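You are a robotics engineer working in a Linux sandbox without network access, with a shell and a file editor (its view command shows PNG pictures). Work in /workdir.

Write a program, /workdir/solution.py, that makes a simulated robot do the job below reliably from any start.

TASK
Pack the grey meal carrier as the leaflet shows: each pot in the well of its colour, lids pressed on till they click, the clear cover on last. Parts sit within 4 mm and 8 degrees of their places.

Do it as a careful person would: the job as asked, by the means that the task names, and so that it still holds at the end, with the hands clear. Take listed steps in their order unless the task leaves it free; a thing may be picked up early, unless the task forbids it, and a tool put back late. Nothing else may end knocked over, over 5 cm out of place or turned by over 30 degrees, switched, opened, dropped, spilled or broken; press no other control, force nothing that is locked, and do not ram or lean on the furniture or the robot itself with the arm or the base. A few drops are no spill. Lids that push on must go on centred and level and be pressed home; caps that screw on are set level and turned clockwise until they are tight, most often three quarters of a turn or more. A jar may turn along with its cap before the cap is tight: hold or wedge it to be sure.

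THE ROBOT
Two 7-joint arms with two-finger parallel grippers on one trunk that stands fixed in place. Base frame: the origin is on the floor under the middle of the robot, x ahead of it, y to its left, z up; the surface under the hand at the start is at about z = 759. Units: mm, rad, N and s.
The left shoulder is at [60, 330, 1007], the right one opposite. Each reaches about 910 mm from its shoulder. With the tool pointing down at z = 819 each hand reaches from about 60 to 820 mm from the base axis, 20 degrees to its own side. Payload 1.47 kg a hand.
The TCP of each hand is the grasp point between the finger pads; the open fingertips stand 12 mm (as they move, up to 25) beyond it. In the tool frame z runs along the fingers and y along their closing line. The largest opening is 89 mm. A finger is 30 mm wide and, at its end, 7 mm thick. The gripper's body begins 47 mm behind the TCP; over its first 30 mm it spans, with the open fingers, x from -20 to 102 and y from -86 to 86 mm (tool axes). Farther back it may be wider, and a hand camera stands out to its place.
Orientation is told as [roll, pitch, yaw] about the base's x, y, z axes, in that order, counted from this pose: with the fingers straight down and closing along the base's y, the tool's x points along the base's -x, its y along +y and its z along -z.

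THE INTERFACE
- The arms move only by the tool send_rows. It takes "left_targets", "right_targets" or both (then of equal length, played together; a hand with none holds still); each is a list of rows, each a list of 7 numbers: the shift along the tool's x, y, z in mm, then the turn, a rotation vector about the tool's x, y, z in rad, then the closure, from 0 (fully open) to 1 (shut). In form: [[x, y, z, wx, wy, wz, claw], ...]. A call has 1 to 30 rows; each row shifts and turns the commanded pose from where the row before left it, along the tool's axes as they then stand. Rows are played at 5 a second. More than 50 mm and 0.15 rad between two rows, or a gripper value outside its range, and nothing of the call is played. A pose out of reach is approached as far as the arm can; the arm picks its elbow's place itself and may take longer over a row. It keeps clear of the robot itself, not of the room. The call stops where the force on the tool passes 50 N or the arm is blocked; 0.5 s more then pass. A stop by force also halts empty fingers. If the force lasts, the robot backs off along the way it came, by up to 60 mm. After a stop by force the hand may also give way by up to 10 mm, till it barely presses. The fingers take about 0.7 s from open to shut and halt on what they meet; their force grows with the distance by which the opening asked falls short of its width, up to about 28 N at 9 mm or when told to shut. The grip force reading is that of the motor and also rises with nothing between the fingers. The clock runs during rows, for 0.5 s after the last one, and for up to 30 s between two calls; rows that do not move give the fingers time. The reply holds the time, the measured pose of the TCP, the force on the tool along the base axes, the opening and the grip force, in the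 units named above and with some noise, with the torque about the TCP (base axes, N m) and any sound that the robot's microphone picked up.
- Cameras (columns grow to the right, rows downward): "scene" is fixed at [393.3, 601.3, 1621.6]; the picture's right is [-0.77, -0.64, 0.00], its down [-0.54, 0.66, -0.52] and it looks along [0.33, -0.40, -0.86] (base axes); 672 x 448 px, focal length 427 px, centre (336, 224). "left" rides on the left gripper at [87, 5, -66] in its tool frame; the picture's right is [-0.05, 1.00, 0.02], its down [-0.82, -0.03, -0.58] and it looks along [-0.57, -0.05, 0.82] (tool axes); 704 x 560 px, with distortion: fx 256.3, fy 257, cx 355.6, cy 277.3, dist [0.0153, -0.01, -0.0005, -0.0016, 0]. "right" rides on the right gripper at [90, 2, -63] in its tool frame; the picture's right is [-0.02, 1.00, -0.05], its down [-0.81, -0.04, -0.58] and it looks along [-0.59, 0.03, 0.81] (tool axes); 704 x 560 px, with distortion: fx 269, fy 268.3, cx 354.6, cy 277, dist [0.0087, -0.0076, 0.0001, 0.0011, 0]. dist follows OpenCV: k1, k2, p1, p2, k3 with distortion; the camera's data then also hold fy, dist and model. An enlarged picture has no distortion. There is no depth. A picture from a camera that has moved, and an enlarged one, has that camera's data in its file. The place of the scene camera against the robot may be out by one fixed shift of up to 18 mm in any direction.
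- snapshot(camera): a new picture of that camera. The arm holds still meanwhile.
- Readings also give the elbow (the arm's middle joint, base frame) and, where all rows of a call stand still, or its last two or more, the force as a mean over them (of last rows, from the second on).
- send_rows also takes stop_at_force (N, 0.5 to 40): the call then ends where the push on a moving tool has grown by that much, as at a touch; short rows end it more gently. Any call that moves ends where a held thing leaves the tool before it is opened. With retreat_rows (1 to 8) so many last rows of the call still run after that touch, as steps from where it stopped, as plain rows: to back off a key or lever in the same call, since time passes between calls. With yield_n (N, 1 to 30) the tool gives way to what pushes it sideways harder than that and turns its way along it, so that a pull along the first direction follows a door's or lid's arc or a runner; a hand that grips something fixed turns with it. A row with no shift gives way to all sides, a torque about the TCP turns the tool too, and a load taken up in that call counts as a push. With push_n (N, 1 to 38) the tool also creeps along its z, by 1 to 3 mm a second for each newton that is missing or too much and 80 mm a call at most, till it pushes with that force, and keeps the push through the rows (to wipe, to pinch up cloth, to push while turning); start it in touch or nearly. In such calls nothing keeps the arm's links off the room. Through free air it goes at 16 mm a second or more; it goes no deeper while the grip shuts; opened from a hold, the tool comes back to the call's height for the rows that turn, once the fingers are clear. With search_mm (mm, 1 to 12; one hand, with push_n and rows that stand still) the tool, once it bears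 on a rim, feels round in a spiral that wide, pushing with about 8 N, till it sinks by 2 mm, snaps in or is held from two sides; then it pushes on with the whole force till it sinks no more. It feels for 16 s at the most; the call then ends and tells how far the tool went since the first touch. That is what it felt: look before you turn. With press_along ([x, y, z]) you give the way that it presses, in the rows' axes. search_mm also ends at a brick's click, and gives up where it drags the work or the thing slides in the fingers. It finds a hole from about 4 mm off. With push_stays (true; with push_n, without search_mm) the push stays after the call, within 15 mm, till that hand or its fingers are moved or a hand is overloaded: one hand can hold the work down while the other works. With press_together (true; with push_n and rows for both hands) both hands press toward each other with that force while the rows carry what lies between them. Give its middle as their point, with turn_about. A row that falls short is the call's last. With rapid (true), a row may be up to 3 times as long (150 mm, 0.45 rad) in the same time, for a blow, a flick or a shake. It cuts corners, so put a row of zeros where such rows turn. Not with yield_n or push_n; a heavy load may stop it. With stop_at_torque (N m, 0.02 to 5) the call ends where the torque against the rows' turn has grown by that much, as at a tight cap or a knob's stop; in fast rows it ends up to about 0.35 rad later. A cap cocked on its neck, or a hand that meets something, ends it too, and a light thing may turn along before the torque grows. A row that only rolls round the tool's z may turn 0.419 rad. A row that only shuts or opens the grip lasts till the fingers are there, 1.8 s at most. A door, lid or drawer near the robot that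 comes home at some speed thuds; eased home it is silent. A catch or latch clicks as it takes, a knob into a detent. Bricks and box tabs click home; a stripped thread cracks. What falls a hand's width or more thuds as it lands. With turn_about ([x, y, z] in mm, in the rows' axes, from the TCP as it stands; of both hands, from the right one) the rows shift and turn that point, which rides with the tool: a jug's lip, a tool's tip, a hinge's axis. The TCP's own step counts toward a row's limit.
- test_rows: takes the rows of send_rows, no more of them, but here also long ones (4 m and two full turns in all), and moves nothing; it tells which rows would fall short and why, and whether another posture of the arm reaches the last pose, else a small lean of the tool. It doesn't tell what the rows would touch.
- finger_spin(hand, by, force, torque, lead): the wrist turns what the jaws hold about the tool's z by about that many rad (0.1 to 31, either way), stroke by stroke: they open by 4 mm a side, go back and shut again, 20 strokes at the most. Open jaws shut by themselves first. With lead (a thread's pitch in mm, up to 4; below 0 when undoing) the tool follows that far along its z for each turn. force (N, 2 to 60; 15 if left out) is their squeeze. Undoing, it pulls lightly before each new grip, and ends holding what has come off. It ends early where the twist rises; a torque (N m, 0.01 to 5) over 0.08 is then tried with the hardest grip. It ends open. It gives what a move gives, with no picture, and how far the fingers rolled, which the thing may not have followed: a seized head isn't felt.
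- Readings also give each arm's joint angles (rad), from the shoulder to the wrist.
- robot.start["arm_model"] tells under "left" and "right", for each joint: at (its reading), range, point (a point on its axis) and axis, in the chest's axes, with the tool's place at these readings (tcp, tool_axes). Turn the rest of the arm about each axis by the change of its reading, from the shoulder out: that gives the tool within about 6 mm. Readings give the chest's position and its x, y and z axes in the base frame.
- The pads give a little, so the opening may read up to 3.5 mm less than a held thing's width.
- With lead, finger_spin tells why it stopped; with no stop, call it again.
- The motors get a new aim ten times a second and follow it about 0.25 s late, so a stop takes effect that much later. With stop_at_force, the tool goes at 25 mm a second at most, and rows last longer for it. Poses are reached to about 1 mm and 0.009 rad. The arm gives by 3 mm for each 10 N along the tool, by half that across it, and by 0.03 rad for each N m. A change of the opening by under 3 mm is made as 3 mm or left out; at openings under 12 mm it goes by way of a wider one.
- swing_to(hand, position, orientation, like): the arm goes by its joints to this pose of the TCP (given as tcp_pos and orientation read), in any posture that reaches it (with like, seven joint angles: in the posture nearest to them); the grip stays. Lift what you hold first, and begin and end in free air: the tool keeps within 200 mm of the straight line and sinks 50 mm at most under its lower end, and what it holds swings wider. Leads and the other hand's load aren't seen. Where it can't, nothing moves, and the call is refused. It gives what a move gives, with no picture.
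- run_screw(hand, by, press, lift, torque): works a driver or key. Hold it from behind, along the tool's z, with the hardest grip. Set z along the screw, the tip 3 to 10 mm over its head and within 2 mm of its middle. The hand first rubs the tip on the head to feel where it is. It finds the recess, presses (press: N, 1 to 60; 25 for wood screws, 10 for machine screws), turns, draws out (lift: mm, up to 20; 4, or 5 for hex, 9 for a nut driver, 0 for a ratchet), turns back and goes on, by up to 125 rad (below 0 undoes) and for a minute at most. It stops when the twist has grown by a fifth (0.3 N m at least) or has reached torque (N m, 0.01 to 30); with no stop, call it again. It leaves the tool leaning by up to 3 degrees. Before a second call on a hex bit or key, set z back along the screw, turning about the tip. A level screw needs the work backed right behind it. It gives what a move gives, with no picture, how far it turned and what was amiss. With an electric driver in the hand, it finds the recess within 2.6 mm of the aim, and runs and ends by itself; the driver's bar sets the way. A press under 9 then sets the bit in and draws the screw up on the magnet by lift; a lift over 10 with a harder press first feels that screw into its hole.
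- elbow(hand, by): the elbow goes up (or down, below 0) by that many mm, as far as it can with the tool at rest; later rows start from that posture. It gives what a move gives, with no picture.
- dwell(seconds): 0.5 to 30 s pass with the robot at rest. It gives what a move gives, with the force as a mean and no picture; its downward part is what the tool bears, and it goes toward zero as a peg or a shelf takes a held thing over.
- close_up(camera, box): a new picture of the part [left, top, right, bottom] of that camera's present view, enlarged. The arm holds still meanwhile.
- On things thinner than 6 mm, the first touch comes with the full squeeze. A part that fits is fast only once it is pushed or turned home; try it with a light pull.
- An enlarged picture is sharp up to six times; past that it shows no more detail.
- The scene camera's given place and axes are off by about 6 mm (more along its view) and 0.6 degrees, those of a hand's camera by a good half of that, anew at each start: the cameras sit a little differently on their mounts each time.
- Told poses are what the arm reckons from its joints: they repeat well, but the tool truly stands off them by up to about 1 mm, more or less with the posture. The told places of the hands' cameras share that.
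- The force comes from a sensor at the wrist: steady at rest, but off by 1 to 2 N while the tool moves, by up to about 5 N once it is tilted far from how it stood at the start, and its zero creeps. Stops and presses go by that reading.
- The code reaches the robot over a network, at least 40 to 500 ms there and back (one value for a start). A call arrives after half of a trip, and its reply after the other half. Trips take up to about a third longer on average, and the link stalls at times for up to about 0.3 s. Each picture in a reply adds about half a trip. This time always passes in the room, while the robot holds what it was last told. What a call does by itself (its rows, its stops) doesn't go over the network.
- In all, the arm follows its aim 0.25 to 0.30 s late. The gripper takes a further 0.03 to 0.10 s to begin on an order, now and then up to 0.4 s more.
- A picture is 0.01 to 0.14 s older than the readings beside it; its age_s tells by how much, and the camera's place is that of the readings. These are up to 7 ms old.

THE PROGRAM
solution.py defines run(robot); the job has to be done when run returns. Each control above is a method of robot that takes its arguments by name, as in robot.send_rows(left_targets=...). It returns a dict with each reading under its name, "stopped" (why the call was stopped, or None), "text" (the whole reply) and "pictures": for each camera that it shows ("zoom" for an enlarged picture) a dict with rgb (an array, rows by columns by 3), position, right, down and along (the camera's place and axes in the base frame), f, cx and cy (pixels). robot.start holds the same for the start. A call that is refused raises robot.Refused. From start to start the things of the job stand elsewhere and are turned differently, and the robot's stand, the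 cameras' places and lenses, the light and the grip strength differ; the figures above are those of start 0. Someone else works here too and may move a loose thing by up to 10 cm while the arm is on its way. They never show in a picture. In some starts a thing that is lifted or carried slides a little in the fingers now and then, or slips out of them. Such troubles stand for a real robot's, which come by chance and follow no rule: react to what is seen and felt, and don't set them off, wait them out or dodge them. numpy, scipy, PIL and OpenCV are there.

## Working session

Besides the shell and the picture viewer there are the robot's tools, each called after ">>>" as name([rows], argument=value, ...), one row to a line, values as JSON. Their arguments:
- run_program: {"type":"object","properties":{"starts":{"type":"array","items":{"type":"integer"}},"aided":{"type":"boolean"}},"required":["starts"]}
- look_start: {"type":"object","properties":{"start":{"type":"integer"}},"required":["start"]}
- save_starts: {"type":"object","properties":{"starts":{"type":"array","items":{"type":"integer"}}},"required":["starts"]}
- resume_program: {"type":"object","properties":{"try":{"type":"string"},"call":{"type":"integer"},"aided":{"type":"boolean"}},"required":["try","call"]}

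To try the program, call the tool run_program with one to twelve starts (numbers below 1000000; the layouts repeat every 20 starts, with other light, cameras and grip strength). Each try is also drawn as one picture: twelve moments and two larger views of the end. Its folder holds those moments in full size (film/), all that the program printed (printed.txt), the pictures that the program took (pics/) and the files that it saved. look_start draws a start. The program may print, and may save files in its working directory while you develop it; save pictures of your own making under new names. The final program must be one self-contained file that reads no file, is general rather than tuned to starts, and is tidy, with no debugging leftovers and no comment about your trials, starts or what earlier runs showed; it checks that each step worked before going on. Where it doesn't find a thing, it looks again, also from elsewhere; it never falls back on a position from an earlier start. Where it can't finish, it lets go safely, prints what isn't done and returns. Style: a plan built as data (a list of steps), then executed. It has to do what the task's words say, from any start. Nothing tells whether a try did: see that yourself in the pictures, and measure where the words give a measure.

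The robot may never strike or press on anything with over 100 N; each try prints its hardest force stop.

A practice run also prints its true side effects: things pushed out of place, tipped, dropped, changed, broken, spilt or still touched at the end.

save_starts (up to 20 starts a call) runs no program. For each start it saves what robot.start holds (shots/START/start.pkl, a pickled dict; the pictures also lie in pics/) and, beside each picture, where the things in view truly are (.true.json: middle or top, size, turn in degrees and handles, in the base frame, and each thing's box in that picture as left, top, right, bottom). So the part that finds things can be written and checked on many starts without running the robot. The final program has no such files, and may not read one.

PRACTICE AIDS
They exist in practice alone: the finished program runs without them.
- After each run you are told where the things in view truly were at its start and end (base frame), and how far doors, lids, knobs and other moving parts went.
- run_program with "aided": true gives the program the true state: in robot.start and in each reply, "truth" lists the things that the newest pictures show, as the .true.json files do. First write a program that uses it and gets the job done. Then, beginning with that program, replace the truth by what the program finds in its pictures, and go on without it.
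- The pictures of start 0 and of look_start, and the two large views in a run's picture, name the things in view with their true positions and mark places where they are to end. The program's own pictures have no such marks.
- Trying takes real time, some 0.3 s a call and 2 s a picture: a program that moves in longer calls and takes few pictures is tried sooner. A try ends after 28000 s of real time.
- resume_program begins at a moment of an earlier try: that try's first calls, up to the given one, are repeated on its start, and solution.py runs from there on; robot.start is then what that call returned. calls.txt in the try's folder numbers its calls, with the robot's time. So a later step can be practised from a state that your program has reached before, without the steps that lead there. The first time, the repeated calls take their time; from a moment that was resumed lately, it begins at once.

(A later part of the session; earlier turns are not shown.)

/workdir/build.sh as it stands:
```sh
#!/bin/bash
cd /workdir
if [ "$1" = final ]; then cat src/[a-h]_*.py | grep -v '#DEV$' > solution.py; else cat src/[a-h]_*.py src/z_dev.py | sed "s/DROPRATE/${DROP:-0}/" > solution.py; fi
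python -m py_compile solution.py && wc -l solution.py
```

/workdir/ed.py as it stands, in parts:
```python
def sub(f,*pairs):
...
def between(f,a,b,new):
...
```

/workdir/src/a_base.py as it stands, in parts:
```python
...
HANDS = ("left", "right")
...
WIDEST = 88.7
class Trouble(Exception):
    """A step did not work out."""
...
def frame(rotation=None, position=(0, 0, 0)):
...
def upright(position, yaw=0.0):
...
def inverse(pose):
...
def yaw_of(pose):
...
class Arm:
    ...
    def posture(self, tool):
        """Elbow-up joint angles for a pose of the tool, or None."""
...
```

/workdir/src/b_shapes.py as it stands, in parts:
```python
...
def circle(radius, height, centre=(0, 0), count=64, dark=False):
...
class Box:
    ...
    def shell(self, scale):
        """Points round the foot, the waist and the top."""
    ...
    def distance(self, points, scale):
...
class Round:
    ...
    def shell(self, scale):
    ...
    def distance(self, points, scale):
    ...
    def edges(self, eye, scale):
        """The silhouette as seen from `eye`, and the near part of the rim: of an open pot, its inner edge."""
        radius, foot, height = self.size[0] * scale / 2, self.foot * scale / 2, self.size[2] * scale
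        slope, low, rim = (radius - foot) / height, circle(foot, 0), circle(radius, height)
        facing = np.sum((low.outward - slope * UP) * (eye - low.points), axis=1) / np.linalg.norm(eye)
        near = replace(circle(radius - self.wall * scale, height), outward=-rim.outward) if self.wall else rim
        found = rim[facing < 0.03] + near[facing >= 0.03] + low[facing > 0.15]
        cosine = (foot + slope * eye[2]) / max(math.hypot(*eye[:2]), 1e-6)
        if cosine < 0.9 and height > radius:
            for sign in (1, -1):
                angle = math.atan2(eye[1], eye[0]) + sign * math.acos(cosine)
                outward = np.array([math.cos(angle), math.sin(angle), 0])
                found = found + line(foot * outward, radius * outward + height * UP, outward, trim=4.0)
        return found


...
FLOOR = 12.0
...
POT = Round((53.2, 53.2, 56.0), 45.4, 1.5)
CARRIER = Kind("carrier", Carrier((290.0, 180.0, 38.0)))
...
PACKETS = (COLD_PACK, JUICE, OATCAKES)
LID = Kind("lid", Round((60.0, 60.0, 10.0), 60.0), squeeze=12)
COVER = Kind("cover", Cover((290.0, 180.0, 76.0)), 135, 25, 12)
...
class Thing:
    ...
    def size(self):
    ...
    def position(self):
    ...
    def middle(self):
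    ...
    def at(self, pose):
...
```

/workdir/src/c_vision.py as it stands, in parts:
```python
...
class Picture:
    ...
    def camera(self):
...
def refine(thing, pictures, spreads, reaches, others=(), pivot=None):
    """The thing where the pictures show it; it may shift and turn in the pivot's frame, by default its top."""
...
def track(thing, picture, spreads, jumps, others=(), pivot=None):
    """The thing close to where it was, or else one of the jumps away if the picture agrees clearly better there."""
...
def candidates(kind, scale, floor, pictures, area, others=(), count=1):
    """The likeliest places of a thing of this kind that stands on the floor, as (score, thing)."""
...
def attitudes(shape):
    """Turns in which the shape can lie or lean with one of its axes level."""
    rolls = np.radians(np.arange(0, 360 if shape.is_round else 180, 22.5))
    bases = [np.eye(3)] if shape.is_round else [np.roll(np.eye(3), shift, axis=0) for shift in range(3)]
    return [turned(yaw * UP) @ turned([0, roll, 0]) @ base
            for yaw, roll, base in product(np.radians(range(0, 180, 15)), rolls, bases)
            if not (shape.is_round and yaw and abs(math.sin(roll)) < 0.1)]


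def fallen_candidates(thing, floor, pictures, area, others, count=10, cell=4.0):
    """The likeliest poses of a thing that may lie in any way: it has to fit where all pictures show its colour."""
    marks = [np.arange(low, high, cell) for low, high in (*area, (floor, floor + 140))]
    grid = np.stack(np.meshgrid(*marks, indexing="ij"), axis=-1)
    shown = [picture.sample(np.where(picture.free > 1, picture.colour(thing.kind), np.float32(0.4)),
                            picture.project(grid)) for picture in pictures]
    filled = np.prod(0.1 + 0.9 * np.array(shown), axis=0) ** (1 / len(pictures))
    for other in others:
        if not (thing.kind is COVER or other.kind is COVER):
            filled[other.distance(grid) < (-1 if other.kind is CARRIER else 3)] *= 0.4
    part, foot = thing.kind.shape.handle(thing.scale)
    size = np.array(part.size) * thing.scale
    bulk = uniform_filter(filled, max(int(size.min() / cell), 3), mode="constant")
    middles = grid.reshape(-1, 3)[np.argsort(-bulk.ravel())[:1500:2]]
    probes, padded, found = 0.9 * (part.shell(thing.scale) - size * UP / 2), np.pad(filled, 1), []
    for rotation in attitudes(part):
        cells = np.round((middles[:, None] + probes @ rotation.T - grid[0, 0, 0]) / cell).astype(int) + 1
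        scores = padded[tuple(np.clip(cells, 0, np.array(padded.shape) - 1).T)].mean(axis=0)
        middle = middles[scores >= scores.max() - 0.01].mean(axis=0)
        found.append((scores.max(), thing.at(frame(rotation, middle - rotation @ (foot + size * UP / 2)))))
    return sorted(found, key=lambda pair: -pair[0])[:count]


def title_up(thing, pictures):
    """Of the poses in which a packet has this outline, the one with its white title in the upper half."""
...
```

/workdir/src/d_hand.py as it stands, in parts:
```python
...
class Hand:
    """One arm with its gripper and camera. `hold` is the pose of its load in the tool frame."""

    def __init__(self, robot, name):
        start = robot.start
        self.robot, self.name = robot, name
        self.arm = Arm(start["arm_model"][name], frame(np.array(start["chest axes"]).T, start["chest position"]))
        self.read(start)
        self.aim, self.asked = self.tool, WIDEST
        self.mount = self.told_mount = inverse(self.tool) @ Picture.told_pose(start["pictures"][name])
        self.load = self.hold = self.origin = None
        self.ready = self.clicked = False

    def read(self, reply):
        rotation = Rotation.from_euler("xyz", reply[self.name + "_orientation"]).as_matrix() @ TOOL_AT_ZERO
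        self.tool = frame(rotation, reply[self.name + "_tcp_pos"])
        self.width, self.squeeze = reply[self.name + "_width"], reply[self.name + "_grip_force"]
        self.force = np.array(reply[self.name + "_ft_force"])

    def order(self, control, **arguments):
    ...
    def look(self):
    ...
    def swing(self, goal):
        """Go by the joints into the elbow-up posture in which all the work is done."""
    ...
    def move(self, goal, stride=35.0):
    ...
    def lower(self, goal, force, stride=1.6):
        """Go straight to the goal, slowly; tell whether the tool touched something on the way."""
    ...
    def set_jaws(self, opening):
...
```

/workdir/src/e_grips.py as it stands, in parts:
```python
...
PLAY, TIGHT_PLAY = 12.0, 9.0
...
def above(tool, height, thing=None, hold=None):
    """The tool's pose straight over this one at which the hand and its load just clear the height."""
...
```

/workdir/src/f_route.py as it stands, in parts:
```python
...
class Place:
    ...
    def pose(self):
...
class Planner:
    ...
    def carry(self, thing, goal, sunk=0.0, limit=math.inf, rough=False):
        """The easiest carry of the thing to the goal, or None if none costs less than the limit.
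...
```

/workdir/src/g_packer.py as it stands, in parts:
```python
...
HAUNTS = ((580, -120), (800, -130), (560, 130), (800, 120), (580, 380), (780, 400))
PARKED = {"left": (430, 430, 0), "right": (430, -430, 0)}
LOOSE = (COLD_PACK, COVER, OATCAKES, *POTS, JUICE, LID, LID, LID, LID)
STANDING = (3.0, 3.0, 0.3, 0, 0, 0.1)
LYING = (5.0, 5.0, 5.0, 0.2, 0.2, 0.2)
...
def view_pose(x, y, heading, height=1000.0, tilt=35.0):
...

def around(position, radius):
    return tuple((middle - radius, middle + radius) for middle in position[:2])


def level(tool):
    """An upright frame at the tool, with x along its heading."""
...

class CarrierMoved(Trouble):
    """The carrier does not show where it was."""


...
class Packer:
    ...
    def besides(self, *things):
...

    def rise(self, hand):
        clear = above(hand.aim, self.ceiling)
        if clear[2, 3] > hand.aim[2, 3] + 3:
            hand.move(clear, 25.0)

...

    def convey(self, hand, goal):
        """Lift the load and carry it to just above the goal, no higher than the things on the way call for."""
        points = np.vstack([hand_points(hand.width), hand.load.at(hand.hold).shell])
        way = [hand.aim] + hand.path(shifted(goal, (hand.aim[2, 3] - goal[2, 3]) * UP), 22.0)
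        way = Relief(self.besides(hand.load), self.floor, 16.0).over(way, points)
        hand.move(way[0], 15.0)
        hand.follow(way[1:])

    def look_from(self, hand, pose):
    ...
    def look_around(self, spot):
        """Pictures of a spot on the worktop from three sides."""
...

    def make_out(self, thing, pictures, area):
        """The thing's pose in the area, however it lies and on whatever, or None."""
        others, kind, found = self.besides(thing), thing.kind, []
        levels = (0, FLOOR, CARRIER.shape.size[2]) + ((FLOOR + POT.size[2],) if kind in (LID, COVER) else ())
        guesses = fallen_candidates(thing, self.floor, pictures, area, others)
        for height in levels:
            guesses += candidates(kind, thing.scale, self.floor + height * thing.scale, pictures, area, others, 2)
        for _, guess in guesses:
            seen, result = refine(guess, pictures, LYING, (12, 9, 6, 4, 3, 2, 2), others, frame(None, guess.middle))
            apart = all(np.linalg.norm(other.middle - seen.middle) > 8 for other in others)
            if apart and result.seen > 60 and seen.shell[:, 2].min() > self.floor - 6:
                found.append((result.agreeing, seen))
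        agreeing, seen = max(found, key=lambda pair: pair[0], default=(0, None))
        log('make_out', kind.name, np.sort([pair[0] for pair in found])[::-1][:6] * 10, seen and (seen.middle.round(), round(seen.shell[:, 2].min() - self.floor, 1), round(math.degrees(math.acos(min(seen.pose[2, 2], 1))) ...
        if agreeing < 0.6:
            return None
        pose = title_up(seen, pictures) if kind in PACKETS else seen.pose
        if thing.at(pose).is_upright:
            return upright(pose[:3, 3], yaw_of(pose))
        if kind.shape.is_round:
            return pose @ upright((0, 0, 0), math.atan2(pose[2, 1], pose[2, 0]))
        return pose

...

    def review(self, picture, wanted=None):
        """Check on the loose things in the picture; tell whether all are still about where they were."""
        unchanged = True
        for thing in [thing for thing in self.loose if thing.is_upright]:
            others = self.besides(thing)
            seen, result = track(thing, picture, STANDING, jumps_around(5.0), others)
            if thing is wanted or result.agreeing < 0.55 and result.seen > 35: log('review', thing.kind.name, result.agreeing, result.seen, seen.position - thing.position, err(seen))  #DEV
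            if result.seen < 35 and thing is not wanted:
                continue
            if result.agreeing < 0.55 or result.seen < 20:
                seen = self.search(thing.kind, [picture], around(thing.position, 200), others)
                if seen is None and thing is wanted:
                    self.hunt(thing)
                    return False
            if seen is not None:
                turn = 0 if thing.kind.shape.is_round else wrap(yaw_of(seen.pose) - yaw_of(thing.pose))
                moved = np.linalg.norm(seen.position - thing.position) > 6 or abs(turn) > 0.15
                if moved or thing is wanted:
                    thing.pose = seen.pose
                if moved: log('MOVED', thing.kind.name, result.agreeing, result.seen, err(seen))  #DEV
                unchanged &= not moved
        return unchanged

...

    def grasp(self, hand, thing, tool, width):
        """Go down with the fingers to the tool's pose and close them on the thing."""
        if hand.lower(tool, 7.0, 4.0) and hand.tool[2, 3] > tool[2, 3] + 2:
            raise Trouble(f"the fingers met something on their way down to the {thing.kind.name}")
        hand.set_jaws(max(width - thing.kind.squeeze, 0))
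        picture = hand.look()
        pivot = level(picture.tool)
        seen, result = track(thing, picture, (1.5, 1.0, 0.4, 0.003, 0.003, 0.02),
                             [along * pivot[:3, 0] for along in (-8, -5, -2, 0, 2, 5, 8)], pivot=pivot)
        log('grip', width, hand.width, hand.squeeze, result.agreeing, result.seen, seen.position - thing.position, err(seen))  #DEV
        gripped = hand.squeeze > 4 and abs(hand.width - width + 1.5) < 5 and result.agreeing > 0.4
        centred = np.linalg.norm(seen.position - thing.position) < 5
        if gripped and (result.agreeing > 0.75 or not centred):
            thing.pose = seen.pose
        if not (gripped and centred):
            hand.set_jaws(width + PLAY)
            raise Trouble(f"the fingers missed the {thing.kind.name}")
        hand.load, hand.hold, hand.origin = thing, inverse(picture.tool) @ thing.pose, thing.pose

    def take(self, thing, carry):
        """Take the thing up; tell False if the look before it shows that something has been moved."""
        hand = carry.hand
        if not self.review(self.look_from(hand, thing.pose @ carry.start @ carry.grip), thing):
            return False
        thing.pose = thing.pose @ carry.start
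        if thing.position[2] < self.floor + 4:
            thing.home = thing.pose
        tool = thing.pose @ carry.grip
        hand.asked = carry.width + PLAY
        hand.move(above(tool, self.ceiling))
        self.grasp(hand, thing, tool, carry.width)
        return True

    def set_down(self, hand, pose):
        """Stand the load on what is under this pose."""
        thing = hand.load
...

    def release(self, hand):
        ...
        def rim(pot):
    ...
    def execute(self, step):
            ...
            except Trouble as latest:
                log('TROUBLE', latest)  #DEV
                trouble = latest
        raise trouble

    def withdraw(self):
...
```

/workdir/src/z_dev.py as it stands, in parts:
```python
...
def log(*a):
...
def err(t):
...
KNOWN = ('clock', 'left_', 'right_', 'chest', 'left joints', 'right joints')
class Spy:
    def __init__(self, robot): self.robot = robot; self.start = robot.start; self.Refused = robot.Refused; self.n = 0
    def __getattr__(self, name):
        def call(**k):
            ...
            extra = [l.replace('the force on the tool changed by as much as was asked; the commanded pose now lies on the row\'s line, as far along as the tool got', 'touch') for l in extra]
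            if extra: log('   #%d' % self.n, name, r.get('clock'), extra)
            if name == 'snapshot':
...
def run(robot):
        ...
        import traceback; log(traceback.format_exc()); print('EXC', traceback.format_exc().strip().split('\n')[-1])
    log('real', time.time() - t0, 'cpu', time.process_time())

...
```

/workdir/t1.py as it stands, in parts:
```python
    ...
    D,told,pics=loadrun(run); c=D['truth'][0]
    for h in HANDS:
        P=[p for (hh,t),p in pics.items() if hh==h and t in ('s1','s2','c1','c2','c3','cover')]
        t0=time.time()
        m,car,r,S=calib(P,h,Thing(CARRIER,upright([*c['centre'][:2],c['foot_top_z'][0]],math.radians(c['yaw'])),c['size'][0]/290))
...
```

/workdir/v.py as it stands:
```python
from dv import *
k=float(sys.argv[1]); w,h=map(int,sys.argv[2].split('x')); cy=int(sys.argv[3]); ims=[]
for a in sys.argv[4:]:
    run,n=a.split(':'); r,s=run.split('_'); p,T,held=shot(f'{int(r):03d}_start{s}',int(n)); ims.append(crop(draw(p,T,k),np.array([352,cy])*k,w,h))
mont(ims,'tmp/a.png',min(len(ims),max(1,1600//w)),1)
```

```bash
cd /workdir && cat > g.sh <<'E'
#!/bin/bash
for r in runs/$1_*; do echo "## $r"; grep -E 'TROUBLE|JAM|SLIP|MOVED|ASIDE|RIGHTING|make_out|CLICK False|TESTDROP|CHANGED|Trace|Error' $r/log.txt | sed -E 's/array\(//g; s/np\.float(64|32)//g; s/[()]//g; s/ +/ /g; s/(#[0-9]+ )+(#[0-9]+ )/\2/; s/ slipped from the fingers/ slipped/' | cut -c1-170; done
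E
chmod +x g.sh; ./g.sh 015
```

```text
## runs/015_start0
#28 hold 1.00 46.83 CHANGED [0.6 -0.2 0.9] -0.23 <0.1 -0.5 0.1 y-0.5 t0> <0.6 -0.7 1.0 y-0.5 t0>
MOVED green pot 0.14 77.22 <0.1 -1.1 -0.2 t0>
TESTDROP 8 17
TROUBLE the red pot slipped
SLIP [658.7 -42.3 35.3] [851.7 -130.4]
#79 make_out red pot [7.1 7.1 2.8 2.8 2.7 2.7] [642., -41., 789.], -1.2, 70, '<0.4 -0.5 -0.3 t71>'
RIGHTING 'right', 52.90579662409903, 44.03016, [-0.18, -0. , -0.98], [ 0.87, 0. , -0.5 ], [0., 0., 1.]
#100 make_out red pot [8.9 8.9 8.8 4.3 4.1 4.0] [526., 19., 785.], -3.1, 2, '<0.5 -1.0 -2.3 t0>'
#109 hold 0.89 54.08 CHANGED [-0.5 0.4 1.4] 1.64 <0.3 0.7 -1.6 t0> <0.4 0.5 -0.3 t0>
TROUBLE the right hand did not get through out of reach
TROUBLE the right hand did not get through out of reach
TROUBLE the right hand did not get through out of reach
TROUBLE the right hand did not get through out of reach
TROUBLE the right hand did not get through out of reach
TROUBLE the right hand did not get through out of reach
## runs/015_start14
TESTDROP 10 14
TROUBLE the cold pack slipped
SLIP [700.7 68.5 54.3] [571.3 196.3]
#34 make_out cold pack [9.9 9.9 9.9 9.9 9.9 9.9] [684., 75., 826.], 35.8, 179, '<0.2 -0.2 1.1 y0.5 t0>'
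TESTDROP 2 6
TROUBLE the yellow pot slipped
SLIP [538.8 -16.4 69.9] [538.8 -17.2]
#63 make_out yellow pot [7.5 5.1 4.4 3.4 2.6 2.6] [651., 160., 790.], 0.5, 6, '<-171.1 232.5 2.7 t0>'
RIGHTING 'left', 49.63713998418164, 53.262222, [-0.02, 0. , -1. ], [-0.13, 0. , -0.99], [0., 0., 1.]
TROUBLE the fingers missed the yellow pot
#78 make_out yellow pot [3.5 3.5 2.4 1.6 0.9 0.5] [550., 59., 784.], -5.8, 7, '<-271.8 131.0 -3.4 t0>'
#84 make_out yellow pot [3.4 3.2 3.0 2.9 2.8 2.4] [553., 60., 784.], -3.4, 1, '<-269.3 131.6 -3.0 t0>'
#90 make_out yellow pot [4.9 2.1 2.1 2.0 1.9 1.6] [669., 168., 806.], 18.7, 1, '<-153.0 240.1 19.0 t0>'
#96 make_out yellow pot [3.0 2.6 2.6 2.5 2.5 1.9] [648., 209., 797.], 9.9, 0, '<-173.8 281.5 10.0 t0>'
#102 make_out yellow pot [4.2 2.4 2.3 1.5 1.5 1.3] [943., 336., 787.], -1.2, 5, '<120.9 408.2 0.4 t0>'
#109 make_out yellow pot [2.4 2.1 2.1 2.1 2.1 1.5] [553., 21., 822.], 31.4, 10, '<-268.6 92.7 34.5 t0>'
#115 make_out yellow pot [3.0 2.4 1.8 0.9 0.9 0.8] [626., 7., 822.], 33.2, 4, '<-195.8 79.2 34.6 t0>'
TROUBLE the yellow pot was not found
#122 make_out yellow pot [3.5 2.3 1.7 1.7 0.8 0.8] [648., 175., 799.], 11.1, 1, '<-174.3 246.9 11.5 t0>'
#128 make_out yellow pot [3.1 3.0 2.6 2.4 2.3 2.2] [553., 60., 783.], -4.2, 1, '<-269.0 131.8 -3.9 t0>'
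#134 make_out yellow pot [4.0 2.1 2.0 2.0 2.0 1.9] [671., 170., 804.], 13.3, 11, '<-150.8 242.0 16.8 t0>'
#140 make_out yellow pot [2.9 2.8 2.6 2.4 1.9 1.5] [649., 209., 797.], 9.5, 0, '<-173.5 280.8 9.5 t0>'
#146 make_out yellow pot [3.9 2.6 1.9 1.7 1.6 1.2] [944., 338., 786.], -3.8, 8, '<122.2 410.3 -1.0 t0>'
#153 make_out yellow pot [2.6 2.4 2.3 2.1 1.5 1.5] [551., 36., 794.], 5.5, 3, '<-271.3 108.1 6.6 t0>'
#159 make_out yellow pot [3.2 2.6 1.9 0.9 0.8 0.8] [626., 9., 823.], 34.4, 3, '<-196.0 81.4 35.6 t0>'
TROUBLE the yellow pot was not found
#166 make_out yellow pot [3.5 2.3 1.7 0.9 0.8 0.8] [648., 175., 799.], 11.3, 1, '<-174.3 246.9 11.8 t0>'
#172 make_out yellow pot [3.7 3.1 2.7 2.5 2.4 2.3] [547., 65., 797.], 5.6, 14, '<-275.4 136.8 10.0 t0>'
#178 make_out yellow pot [5.0 2.2 2.1 2.0 1.7 1.6] [669., 168., 806.], 18.9, 1, '<-153.1 240.1 19.2 t0>'
#184 make_out yellow pot [2.9 2.6 2.5 2.5 2.4 2.3] [649., 208., 796.], 8.9, 0, '<-172.9 280.2 9.0 t0>'
#190 make_out yellow pot [4.2 2.5 1.6 1.2 0.8 0.8] [943., 336., 788.], -0.3, 5, '<120.5 408.2 1.3 t0>'
#197 make_out yellow pot [2.3 2.3 2.2 2.0 1.9 1.5] [548., 14., 794.], 3.7, 10, '<-274.4 86.5 6.9 t0>'
#203 make_out yellow pot [3.0 2.0 1.1 1.0 1.0 0.9] [626., 6., 819.], 28.6, 9, '<-195.8 78.1 31.7 t0>'
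TROUBLE the yellow pot was not found
#210 make_out yellow pot [3.4 2.3 1.6 0.7 0.7 0.7] [648., 175., 799.], 11.1, 2, '<-174.2 246.8 11.7 t0>'
#216 make_out yellow pot [4.0 3.1 2.5 2.4 2.3 2.3] [547., 65., 796.], 5.2, 14, '<-274.8 136.5 9.4 t0>'
#222 make_out yellow pot [4.9 2.1 2.1 1.9 1.6 1.6] [669., 168., 806.], 18.8, 1, '<-152.9 240.3 19.1 t0>'
#228 make_out yellow pot [3.0 2.8 2.6 2.5 2.4 2.2] [648., 210., 797.], 10.0, 0, '<-174.2 281.8 10.1 t0>'
#234 make_out yellow pot [4.2 2.3 1.8 1.3 1.1 0.8] [944., 335., 787.], -2.1, 5, '<121.8 407.4 -0.4 t0>'
#241 make_out yellow pot [2.4 2.3 2.2 1.9 1.5 1.3] [543., 36., 811.], 20.6, 12, '<-278.9 107.7 24.4 t0>'
#247 make_out yellow pot [2.9 2.3 1.0 1.0 0.9 0.9] [627., 1., 822.], 34.0, 3, '<-194.7 73.1 35.2 t0>'
TROUBLE the yellow pot was not found
## runs/015_start5
TESTDROP 1 6
TROUBLE the cold pack slipped
SLIP [511.3 288.5 40.3] [511.0 288.1]
#33 make_out cold pack [10.0 10.0 10.0 10.0 10.0 10.0] [509., 297., 798.], 0.5, 180, '<0.1 -0.2 0.9 y0.2 t0>'
#42 hold 0.93 49.63 CHANGED [1.4 -0.0 0.2] -0.81 <0.1 0.2 5.8 y-0.2 t0> <1.0 0.2 6.1 y-0.2 t0>
TESTDROP 3 11
TROUBLE the red pot slipped
SLIP [616.8 155.6 99.8] [525.9 101.7]
#62 make_out red pot [8.2 8.2 5.9 5.9 5.6 5.5] [534., 134., 793.], 1.5, 86, '<-0.4 -0.6 1.5 t86>'
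RIGHTING 'left', 51.92594640044922, 60.560333, [ 0.89, 0. , -0.45], [-0.38, 0. , -0.92], [0., 0., 1.]
#71 hold 0.72 61.77 CHANGED [-2.1 0.8 0.1] 1.26 <1.9 -0.2 0.3 t0> <0.3 0.3 0.4 t0>
#82 make_out red pot [9.7 9.6 9.6 5.7 4.7 4.4] [525., 79., 793.], -2.0, 2, '<-0.1 0.3 -1.2 t0>'
TESTDROP 2 15
TROUBLE the green pot slipped
SLIP [723.6 68.9 81.3] [724.5 -15.0]
#111 make_out green pot [7.4 6.4 4.6 4.3 4.1 3.6] [687., -66., 793.], 1.0, 88, '<0.4 -0.2 2.0 t86>'
RIGHTING 'right', 51.92594640044922, 81.895386, [-0.04, -0. , -1. ], [ 0., 0., -1.], [1., 0., 0.]
#133 make_out green pot [7.9 7.9 7.8 3.4 3.3 2.8] [524., 80., 791.], -0.1, 85, '<-0.6 0.0 0.2 t86>'
RIGHTING 'left', 51.92594640044922, 44.604836, [ 0.82, -0. , -0.57], [-0.5 , 0. , -0.87], [0., 0., 1.]
TROUBLE the fingers missed the green pot
#147 make_out green pot [8.2 8.1 8.1 3.3 3.3 3.2] [525., 80., 791.], 0.1, 85, '<0.0 -0.1 0.4 t86>'
RIGHTING 'left', 51.92594640044922, 44.06673, [ 0.82, -0. , -0.57], [-0.5 , 0. , -0.87], [0., 0., 1.]
#156 hold 0.76 51.88 CHANGED [-1.4 0.7 0.9] 2.22 <1.1 0.2 0.9 t1> <0.7 0.4 1.8 t1>
#167 make_out green pot [7.0 7.0 7.0 6.9 4.1 3.5] [525., 78., 793.], -2.6, 2, '<-12.0 -28.6 -1.5 t0>'
MOVED green pot 0.12 76.91 <0.1 -0.5 0.3 t0>
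TESTDROP 15 20
TROUBLE the yellow pot slipped
SLIP [654.5 231.9 69.4] [725.9 -125.9]
#198 make_out yellow pot [9.0 8.9 8.9 8.9 8.9 7.3] [640., 220., 821.], 20.0, 52, '<-0.5 0.2 0.9 t54>'
RIGHTING 'left', 51.92594640044922, 40.924694, [ 0.38, 0. , -0.92], [-0.5 , 0. , -0.87], [0., 0., 1.]
#218 make_out yellow pot [9.0 9.0 9.0 9.0 8.9 8.9] [525., 80., 792.], -2.8, 2, '<0.4 -0.4 -2.0 t0>'
#227 hold 0.88 58.08 CHANGED [0.9 -0.0 0.8] -0.24 <-1.3 0.4 -1.4 t0> <-0.4 0.4 -0.7 t0>
TESTDROP 2 15
TROUBLE the blue pot slipped
SLIP [752.5 11.4 41.3] [836.3 -13.8]
#249 make_out blue pot [9.4 9.4 9.3 9.3 9.3 9.3] [782., 4., 794.], -0.8, 1, '<0.5 -0.1 -0.5 t0>'
TESTDROP 6 17
TROUBLE the lid slipped
SLIP [630.0 135.4 97.0] [549.7 -10.1]
#295 make_out lid [9.8 9.7 9.7 7.0 0.9 0.8] [612., 103., 808.], 36.0, 0, '<0.4 -0.6 -0.5 t0>'
TESTDROP 13 16
TROUBLE the lid slipped
SLIP [640.9 275.2 78.8] [618.8 -36.3]
#333 make_out lid [8.6 8.1 6.2 4.6 3.7 1.2] [572., 267., 787.], -0.0, 33, '<-0.1 0.1 0.4 t146>'
RIGHTING None
TROUBLE no hand can get at the fallen lid
#339 make_out lid [9.4 9.4 8.4 2.0 1.3 1.2] [572., 267., 788.], 0.7, 33, '<-0.1 -0.0 1.0 t146>'
RIGHTING None
TROUBLE no hand can get at the fallen lid
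#345 make_out lid [9.5 9.5 9.2 2.2 2.2 2.2] [572., 267., 788.], 0.4, 33, '<-0.1 0.1 0.7 t146>'
RIGHTING None
TROUBLE no hand can get at the fallen lid
#351 make_out lid [9.5 9.4 9.4 1.4 1.4 1.2] [572., 267., 788.], 0.3, 33, '<-0.1 -0.0 0.5 t146>'
RIGHTING None
TROUBLE no hand can get at the fallen lid
#357 make_out lid [9.3 9.3 8.7 2.4 2.3 2.2] [572., 267., 788.], 0.6, 33, '<-0.2 -0.1 0.9 t146>'
RIGHTING None
TROUBLE no hand can get at the fallen lid
## runs/015_start8
#56 hold 0.99 56.92 CHANGED [-0.1 0.0 -1.3] 0.10 <-0.1 1.0 0.6 t0> <-0.2 1.0 -0.7 t0>
TESTDROP 11 22
TROUBLE the green pot slipped
SLIP [705.2 175.7 97.7] [711.4 -100.3]
#76 make_out green pot [6.8 5.3 4.8 4.8 4.6 4.4] [686., 81., 779.], -2.5, 91, '<0.3 0.5 -0.1 t86>'
RIGHTING 'left', 51.25102890406089, 86.16594, [-0.01, 0. , -1. ], [-0., 0., -1.], [1., 0., 0.]
#85 hold 0.68 55.44 CHANGED [0.1 0.1 -1.2] -0.43 <0.3 0.1 0.2 t86> <0.4 0.1 -0.9 t86>
#96 make_out green pot [6.4 3.6 3.2 3.0 3.0 2.9] [526., 109., 781.], 1.2, 85, '<0.2 -0.2 1.8 t86>'
RIGHTING 'left', 51.25102890406089, 41.698822, [-0.54, -0. , -0.84], [ 0.79, 0. , -0.61], [-0., 0., 1.]
TROUBLE the fingers missed the green pot
#110 make_out green pot [6.2 6.0 4.2 3.8 3.3 3.1] [526., 109., 781.], 1.6, 86, '<1.0 -0.1 1.9 t86>'
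RIGHTING 'left', 51.25102890406089, 41.80356, [-0.55, 0. , -0.84], [ 0.79, 0. , -0.61], [-0., 0., 1.]
#131 make_out green pot [9.6 9.5 9.5 9.5 9.4 9.4] [ 712., -101., 781.], -2.0, 1, '<0.4 0.5 -1.0 t0>'
TESTDROP 6 20
TROUBLE the lid slipped
SLIP [665.6 114.7 57.0] [642.8 -53.6]
#212 make_out lid [9.8 9.8 8.4 7.3 4.4 3.9] [671., 90., 760.], -1.7, 1, '<-0.1 0.4 -1.0 t0>'
TESTDROP 3 13
TROUBLE the lid slipped
SLIP [670.5 127.4 59.8] [649.7 24.7]
#244 make_out lid [9.6 9.6 9.6 9.6 8.1 3.7] [657., 85., 760.], -1.1, 1, '<0.9 -0.2 -1.4 t0>'
TESTDROP 1 10
TROUBLE the oatcakes slipped
SLIP [779.8 122.1 109.8] [842.0 102.7]
#306 make_out oatcakes [7.9 7.8 7.8 7.7 7.3 6.9] [820., 113., 781.], -0.8, 1, '<-0.5 -0.2 -0.2 y-0.2 t0>'
TESTDROP 6 15
TROUBLE the cover slipped
SLIP [632.4 404.2 96.0] [592.4 552.9]
#335 make_out cover [9.9 9.9 9.8 9.8 9.8 9.8] [651., 414., 824.], 14.6, 11, '<3.6 4.1 -0.4 y-0.3 t24>'
RIGHTING 'left', 15.413843279416808, 41.516994, [-0. , 0.2 , -0.98], [ 0., -0., -1.], [-0., -0., 1.]
TROUBLE the fingers met something on their way down to the cover
#346 make_out cover [9.8 9.7 9.7 9.5 8.9 8.5] [658., 427., 875.], 53.1, 160, '<10.6 17.6 50.7 y-0.2 t24>'
RIGHTING None
TROUBLE no hand can get at the fallen cover
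#353 make_out cover [9.9 9.9 9.9 9.9 9.9 9.8] [660., 429., 873.], 42.6, 153, '<12.7 19.7 49.4 y-0.2 t24>'
RIGHTING None
TROUBLE no hand can get at the fallen cover
#360 make_out cover [9.8 9.8 9.7 9.7 9.6 9.6] [660., 429., 873.], 42.6, 153, '<12.7 19.8 48.9 y-0.3 t24>'
RIGHTING None
TROUBLE no hand can get at the fallen cover
#366 make_out cover [10.0 9.9 9.9 9.9 9.9 9.9] [660., 429., 873.], 43.7, 153, '<12.6 19.6 49.3 y-0.3 t24>'
RIGHTING None
TROUBLE no hand can get at the fallen cover
```

```bash
cd /workdir && export OMP_NUM_THREADS=1 && tail -22 runs/015_start0/log.txt | cut -c1-260 | head -12; grep -B2 "missed the green" runs/015_start8/log.txt runs/015_start5/log.txt -h | cut -c1-200; grep -E "^#" runs/015_start8/log.txt | grep -E "make_out green" | cut -c1-40; python v.py 1.3 520x400 260 15_8:92 15_8:94 15_8:96 15_8:102 15_5:333 15_8:335
```

```text
#106 grip 52.91 49.10 13.50 0.67 55.93 [-0.9 0.6 0.3] <-1.1 1.2 -2.0 t0>
#109 hold 0.89 54.08 CHANGED [-0.5 0.4 1.4] 1.64 <0.3 0.7 -1.6 t0> <0.4 0.5 -0.3 t0>
carrier 0.96 168.88 [-0.3 0.2 0.1] 0.17 <-0.5 0.3 0.2 y-0.1 t0>
   #111 send_rows 224.70 ['stopped in row 24 (left hand): touch']
seat -0.89 [1.0 -0.7 -0.9] [0.1 -0.1 0.5]
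#114 carrier 0.88 210.37 [0.0 -0.1 0.2] -0.03 <-0.5 0.3 0.5 y-0.1 t0>
inspect 0.76 59.74 [1.3 0.7 -0.3] [-0.0 -0.0 -0.0] <0.2 -0.8 1.1 t0>
===== yellow pot into its well
route yellow pot [('right', 40, 56), ('left', 0, 2)] [array([525.,  20.]), array([644., 296.])]
   #116 send_rows 234.40 ['right hand out of reach, approached as far as the arm can: row 13 (row 13: joint 1 at its end (1 is at the shoulder); short by 17.0 mm and 0.017 rad)']
TROUBLE the right hand did not get through (out of reach)
   #117 send_rows 235.40 ['right hand out of reach, approached as far as the arm can: row 1 (row 1: joint 1 at its end (1 is at the shoulder); short by 20.0 mm and 0.052 rad)']
RIGHTING ('left', np.float64(51.25102890406089), np.float32(41.698822), array([-0.54, -0.  , -0.84]), array([ 0.79,  0.  , -0.61]), array([-0.,  0.,  1.]))
#102 grip 51.25 47.60 12.80 0.81 32.92 [-5.0 3.1 -0.8] <-3.8 2.9 0.9 t86>
TROUBLE the fingers missed the green pot
--
RIGHTING ('left', np.float64(51.92594640044922), np.float32(44.604836), array([ 0.82, -0.  , -0.57]), array([-0.5 ,  0.  , -0.87]), array([0., 0., 1.]))
#139 grip 51.93 48.40 14.50 0.33 51.22 [-0.4 0.3 -0.0] <-1.0 0.3 0.2 t86>
TROUBLE the fingers missed the green pot
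#72 #74 #76 make_out green pot [6.8 5.3 
#92 #94 #96 make_out green pot [6.4 3.6 
#106 #108 #110 make_out green pot [6.2 6
#127 #129 #131 make_out green pot [9.6 9
```

View /workdir/tmp/a.png

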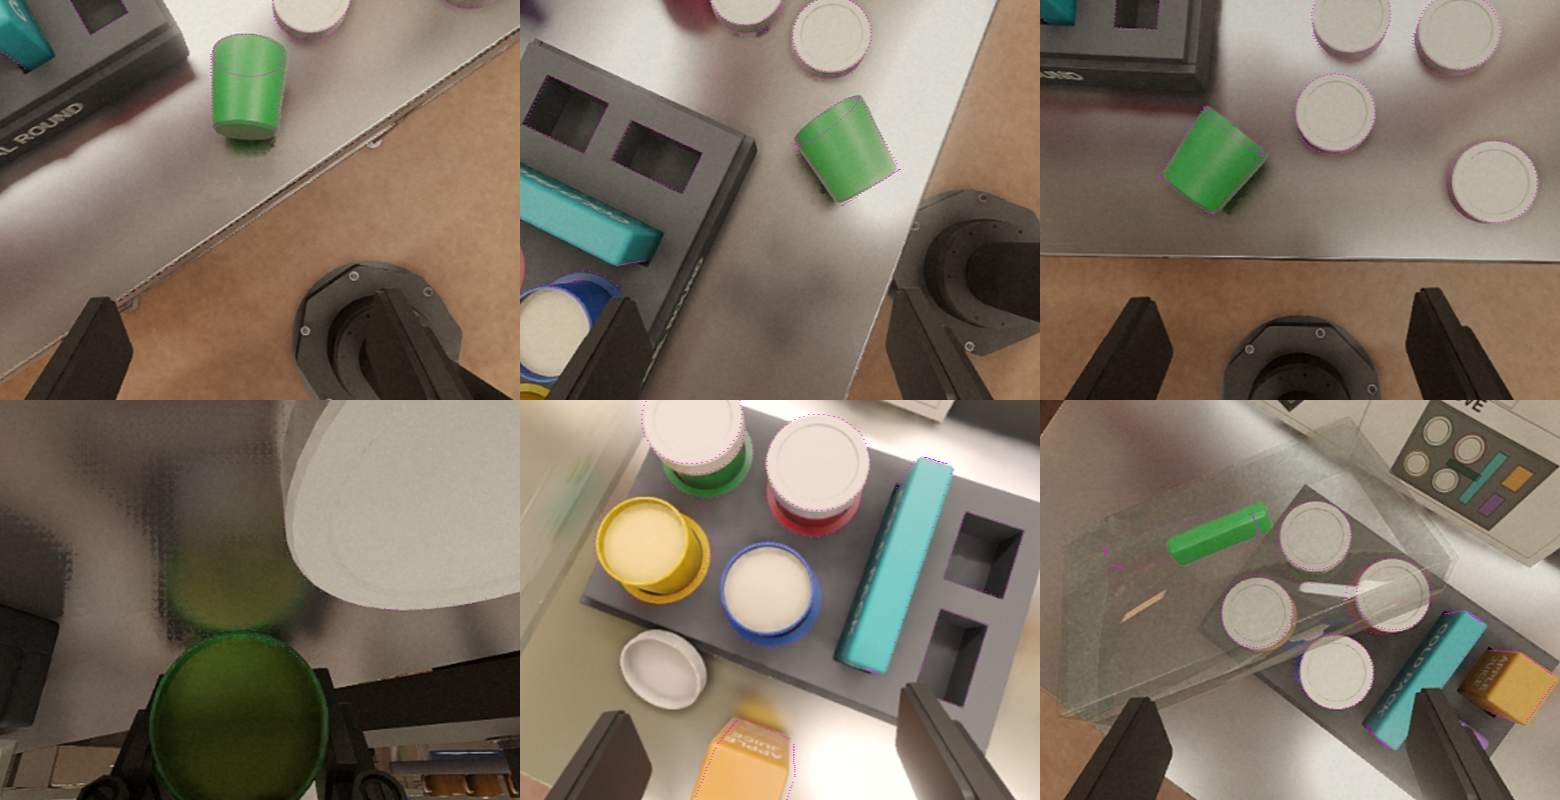

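```bash
cd /workdir && ls runs/015_start0; sed -n '100,118p' runs/015_start0/calls.txt | cut -c1-250
```

```text
calls.txt
film
film.png
log.txt
pics
printed.txt
shots.pkl
solution.py
100 202.1 s snapshot
101 206.1 s send_rows
102 206.2 s snapshot
103 208.2 s send_rows
104 212.1 s send_rows
105 213.1 s send_rows
106 213.2 s snapshot
107 214.4 s send_rows
108 217.8 s send_rows
109 217.9 s snapshot
110 219.3 s send_rows
111 224.7 s send_rows
112 225.7 s send_rows
113 227.1 s send_rows
114 227.2 s snapshot
115 231.0 s send_rows
116 234.4 s send_rows
117 235.4 s send_rows
118 236.4 s send_rows
```

```bash
cd /workdir && export OMP_NUM_THREADS=1 && python - <<'E'
from ed import *
sub('b_shapes.py','''        near = replace(circle(radius - self.wall * scale, height), outward=-rim.outward) if self.wall else rim
        found = rim[facing < 0.03] + near[facing >= 0.03] + low[facing > 0.15]
''','''        if eye[2] > height:
            near = replace(circle(radius - self.wall * scale, height), outward=-rim.outward) if self.wall else rim
            found = rim[facing < 0.03] + near[facing >= 0.03]
        else:
            found = rim[facing > 0.15]
        found = found + low[facing > 0.15 if eye[2] > 0 else facing < 0.03]
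''')
sub('d_hand.py','''        self.read(start)
        self.aim, self.asked''','''        self.ready = self.clicked = False
        self.read(start)
        self.aim, self.asked''','''self.origin = None
        self.ready = self.clicked = False
''','''self.origin = None
''','''        self.force = np.array(reply[self.name + "_ft_force"])
''','''        self.force, joints = np.array(reply[self.name + "_ft_force"]), reply[self.name + "_joint angles"]
        self.ready &= max(abs(joints[0]), abs(joints[2]), abs(joints[4])) < 2.3
''','''    """One arm with its gripper and camera. `hold` is the pose of its load in the tool frame."""''',
'''    """One arm with its gripper and camera.

    `hold` is the pose of its load in the tool frame; it is `ready` while the arm is in its working posture."""''')
sub('c_vision.py','''            if not (shape.is_round and yaw and abs(math.sin(roll)) < 0.1)]''','''            if not (shape.is_round and yaw and abs(math.sin(roll)) < 0.1)]''',
'np.arange(0, 360 if shape.is_round else 180, 22.5)','np.arange(-90, 270 if shape.is_round else 90, 22.5)',
'''    for rotation in attitudes(part):
''','''    for rotation in attitudes(part):
        if thing.kind is COVER and rotation[2, 2] < 0.8:
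            continue
''')
between('g_packer.py','    def rise(self','    def convey(self','''    def rise(self, hand, extra=0.0):
        clear = above(hand.aim, self.ceiling + extra)
        if clear[2, 3] > hand.aim[2, 3] + 3:
            hand.move(clear, 25.0)

    def park(self, hand):
        self.travel(hand, parking(hand))
        self.busy = None

    def travel(self, hand, goal):
        """Go over everything to the goal, or to the free air straight above it."""
        if self.busy not in (None, hand):
            self.park(self.busy)
        self.busy = hand
        if hand.load is not None:
            return self.convey(hand, goal)
        if not hand.ready:
            log('SWING', hand.name)  #DEV
            self.rise(hand, 70.0)
            hand.swing(parking(hand))
        self.rise(hand)
        hand.asked = WIDEST
        hand.move(max(goal, above(goal, self.ceiling), key=lambda pose: pose[2, 3]))

''')
sub('g_packer.py','''PARKED = {"left": (430, 430, 0), "right": (430, -430, 0)}
''','','''def around(position''','''def parking(hand):
    return view_pose(450, math.copysign(430, hand.arm.shoulder[1]), 0, tilt=10.0)


def around(position''')
between('g_packer.py','    def make_out(self','    def review(self','''    def could_lie(self, thing, others):
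        """Whether the thing can be in this pose, sunk neither into the worktop nor into another thing."""
        on_carrier = self.carrier.distance([*thing.middle[:2], self.floor + 10]) < -5
        return (thing.shell[:, 2].min() > self.floor + on_carrier * FLOOR * thing.scale - 6
                and all(np.linalg.norm(other.middle - thing.middle) > 8 for other in others))

    def make_out(self, thing, spot):
        """Look for the thing near the spot, however it lies; return how well the pictures agree, and the thing."""
        pictures, area = self.look_around(spot), around(spot, 170)
        others, kind, found = self.besides(thing), thing.kind, [(0.0, thing)]
        levels = (0, FLOOR, CARRIER.shape.size[2]) + ((FLOOR + POT.size[2],) if kind in (LID, COVER) else ())
        levels = self.floor + np.array(levels) * thing.scale
        guesses = fallen_candidates(thing, self.floor, pictures, area, others)
        for height in levels:
            guesses += candidates(kind, thing.scale, height, pictures, area, others, 2)
        for _, guess in guesses:
            seen, result = refine(guess, pictures, LYING, (12, 9, 6, 4, 3, 2, 2), others, frame(None, guess.middle))
            if result.seen > 60 and self.could_lie(seen, others):
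                found.append((result.agreeing, seen))
        agreeing, seen = max(found, key=lambda pair: pair[0])
        seen = seen.at(title_up(seen, pictures) if kind in PACKETS else seen.pose)
        log('make_out', kind.name, np.sort([pair[0] for pair in found])[::-1][:3] * 10, seen.middle, seen.shell[:, 2].min() - self.floor, round(math.degrees(math.acos(min(seen.pose[2, 2], 1)))), err(seen))  #DEV
        if seen.is_upright:
            x, y, z = seen.position
            seen.pose = upright([x, y, next((height for height in levels if abs(height - z) < 4), z)], yaw_of(seen.pose))
        elif kind.shape.is_round:
            seen.pose = seen.pose @ upright((0, 0, 0), math.atan2(seen.pose[2, 1], seen.pose[2, 0]))
        return agreeing, seen

    def hunt(self, thing):
        """Look for a thing from one place after another, beginning where it was last seen."""
        last = thing.middle[:2]
        for spot in [last] + sorted(HAUNTS, key=lambda haunt: np.linalg.norm(haunt - last)):
            agreeing, seen = self.make_out(thing, spot)
            if 0.4 < agreeing < 0.85 and np.linalg.norm(seen.middle[:2] - spot) > 50:
                agreeing, seen = self.make_out(thing, seen.middle[:2])
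            if agreeing > 0.6:
                thing.pose = seen.pose
                return
        raise Lost(f"the {thing.kind.name} was not found")

''')
between('g_packer.py','    def grasp(self','    def set_down(self','''    def grasp(self, hand, thing, tool, width, slack=2.0):
        """Bring the fingers to the tool's pose, or within `slack` of it, and close them on the thing."""
        if hand.lower(tool, 7.0, 4.0) and hand.tool[2, 3] > tool[2, 3] + slack:
            raise Trouble(f"the fingers met something on their way down to the {thing.kind.name}")
        opening = hand.asked
        hand.set_jaws(max(width - thing.kind.squeeze, 0))
        if hand.squeeze < 4 or abs(hand.width - width + 1.5) > 5:
            log('missed', width, hand.width, hand.squeeze)  #DEV
            hand.set_jaws(opening)
            raise Trouble(f"the fingers missed the {thing.kind.name}")
        hand.load, hand.hold, hand.origin = thing, inverse(hand.tool) @ thing.pose, thing.pose

    def check_grip(self, hand):
        """See where the fingers hold a thing that still stands; let go if that is well off its middle."""
        thing, picture = hand.load, hand.look()
        pivot = level(picture.tool)
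        seen, result = track(thing, picture, (1.5, 1.0, 0.4, 0.003, 0.003, 0.02),
                             [along * pivot[:3, 0] for along in (-8, -5, -2, 0, 2, 5, 8)], pivot=pivot)
        log('grip', hand.width, hand.squeeze, result.agreeing, result.seen, seen.position - thing.position, err(seen))  #DEV
        if result.agreeing < 0.4 or np.linalg.norm(seen.position - thing.position) > 5:
            self.release(hand)
            raise Trouble(f"the fingers took the {thing.kind.name} off its middle")
        if result.agreeing > 0.75:
            thing.pose = seen.pose
        hand.hold = inverse(picture.tool) @ thing.pose

    def take(self, thing, carry):
        """Grip the thing; tell False if the look before it shows that something has been moved."""
        hand = carry.hand
        if not self.review(self.look_from(hand, thing.pose @ carry.start @ carry.grip), thing):
            return False
        thing.pose = thing.pose @ carry.start
        if thing.position[2] < self.floor + 4:
            thing.home = thing.pose
        tool = thing.pose @ carry.grip
        hand.asked = carry.width + PLAY
        hand.move(above(tool, self.ceiling))
        self.grasp(hand, thing, tool, carry.width)
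        self.check_grip(hand)
        return True

''')
sub('g_packer.py','''        self.grasp(hand, thing, tool, carry.width)
        self.set_down(hand, carry.goal)''','''        self.grasp(hand, thing, tool, carry.width, slack=8.0)
        self.set_down(hand, carry.goal)''',
'''class CarrierMoved(Trouble):''','''class Lost(Trouble):
    """A thing does not show anywhere on the worktop."""


class CarrierMoved(Trouble):''',
'''                log('TROUBLE', latest)  #DEV
''','''                log('TROUBLE', latest)  #DEV
                if isinstance(trouble, Lost) and isinstance(latest, Lost):
                    break
''')
sub('z_dev.py',"            if extra: log(","""            for h in HANDS:
                if h+'_joint angles' in r and self.n > 6: JM[h] = np.maximum(JM.get(h, 0), np.abs(r[h+'_joint angles']))
            if extra: log(""","class Spy:","JM = {}\nclass Spy:","log('real',","log('JOINTS', *JM.values()); log('real',")
E
sed -i 's/|Trace|/|JOINTS|missed|Trace|/' g.sh
./build.sh
```

```text
1882 solution.py
```

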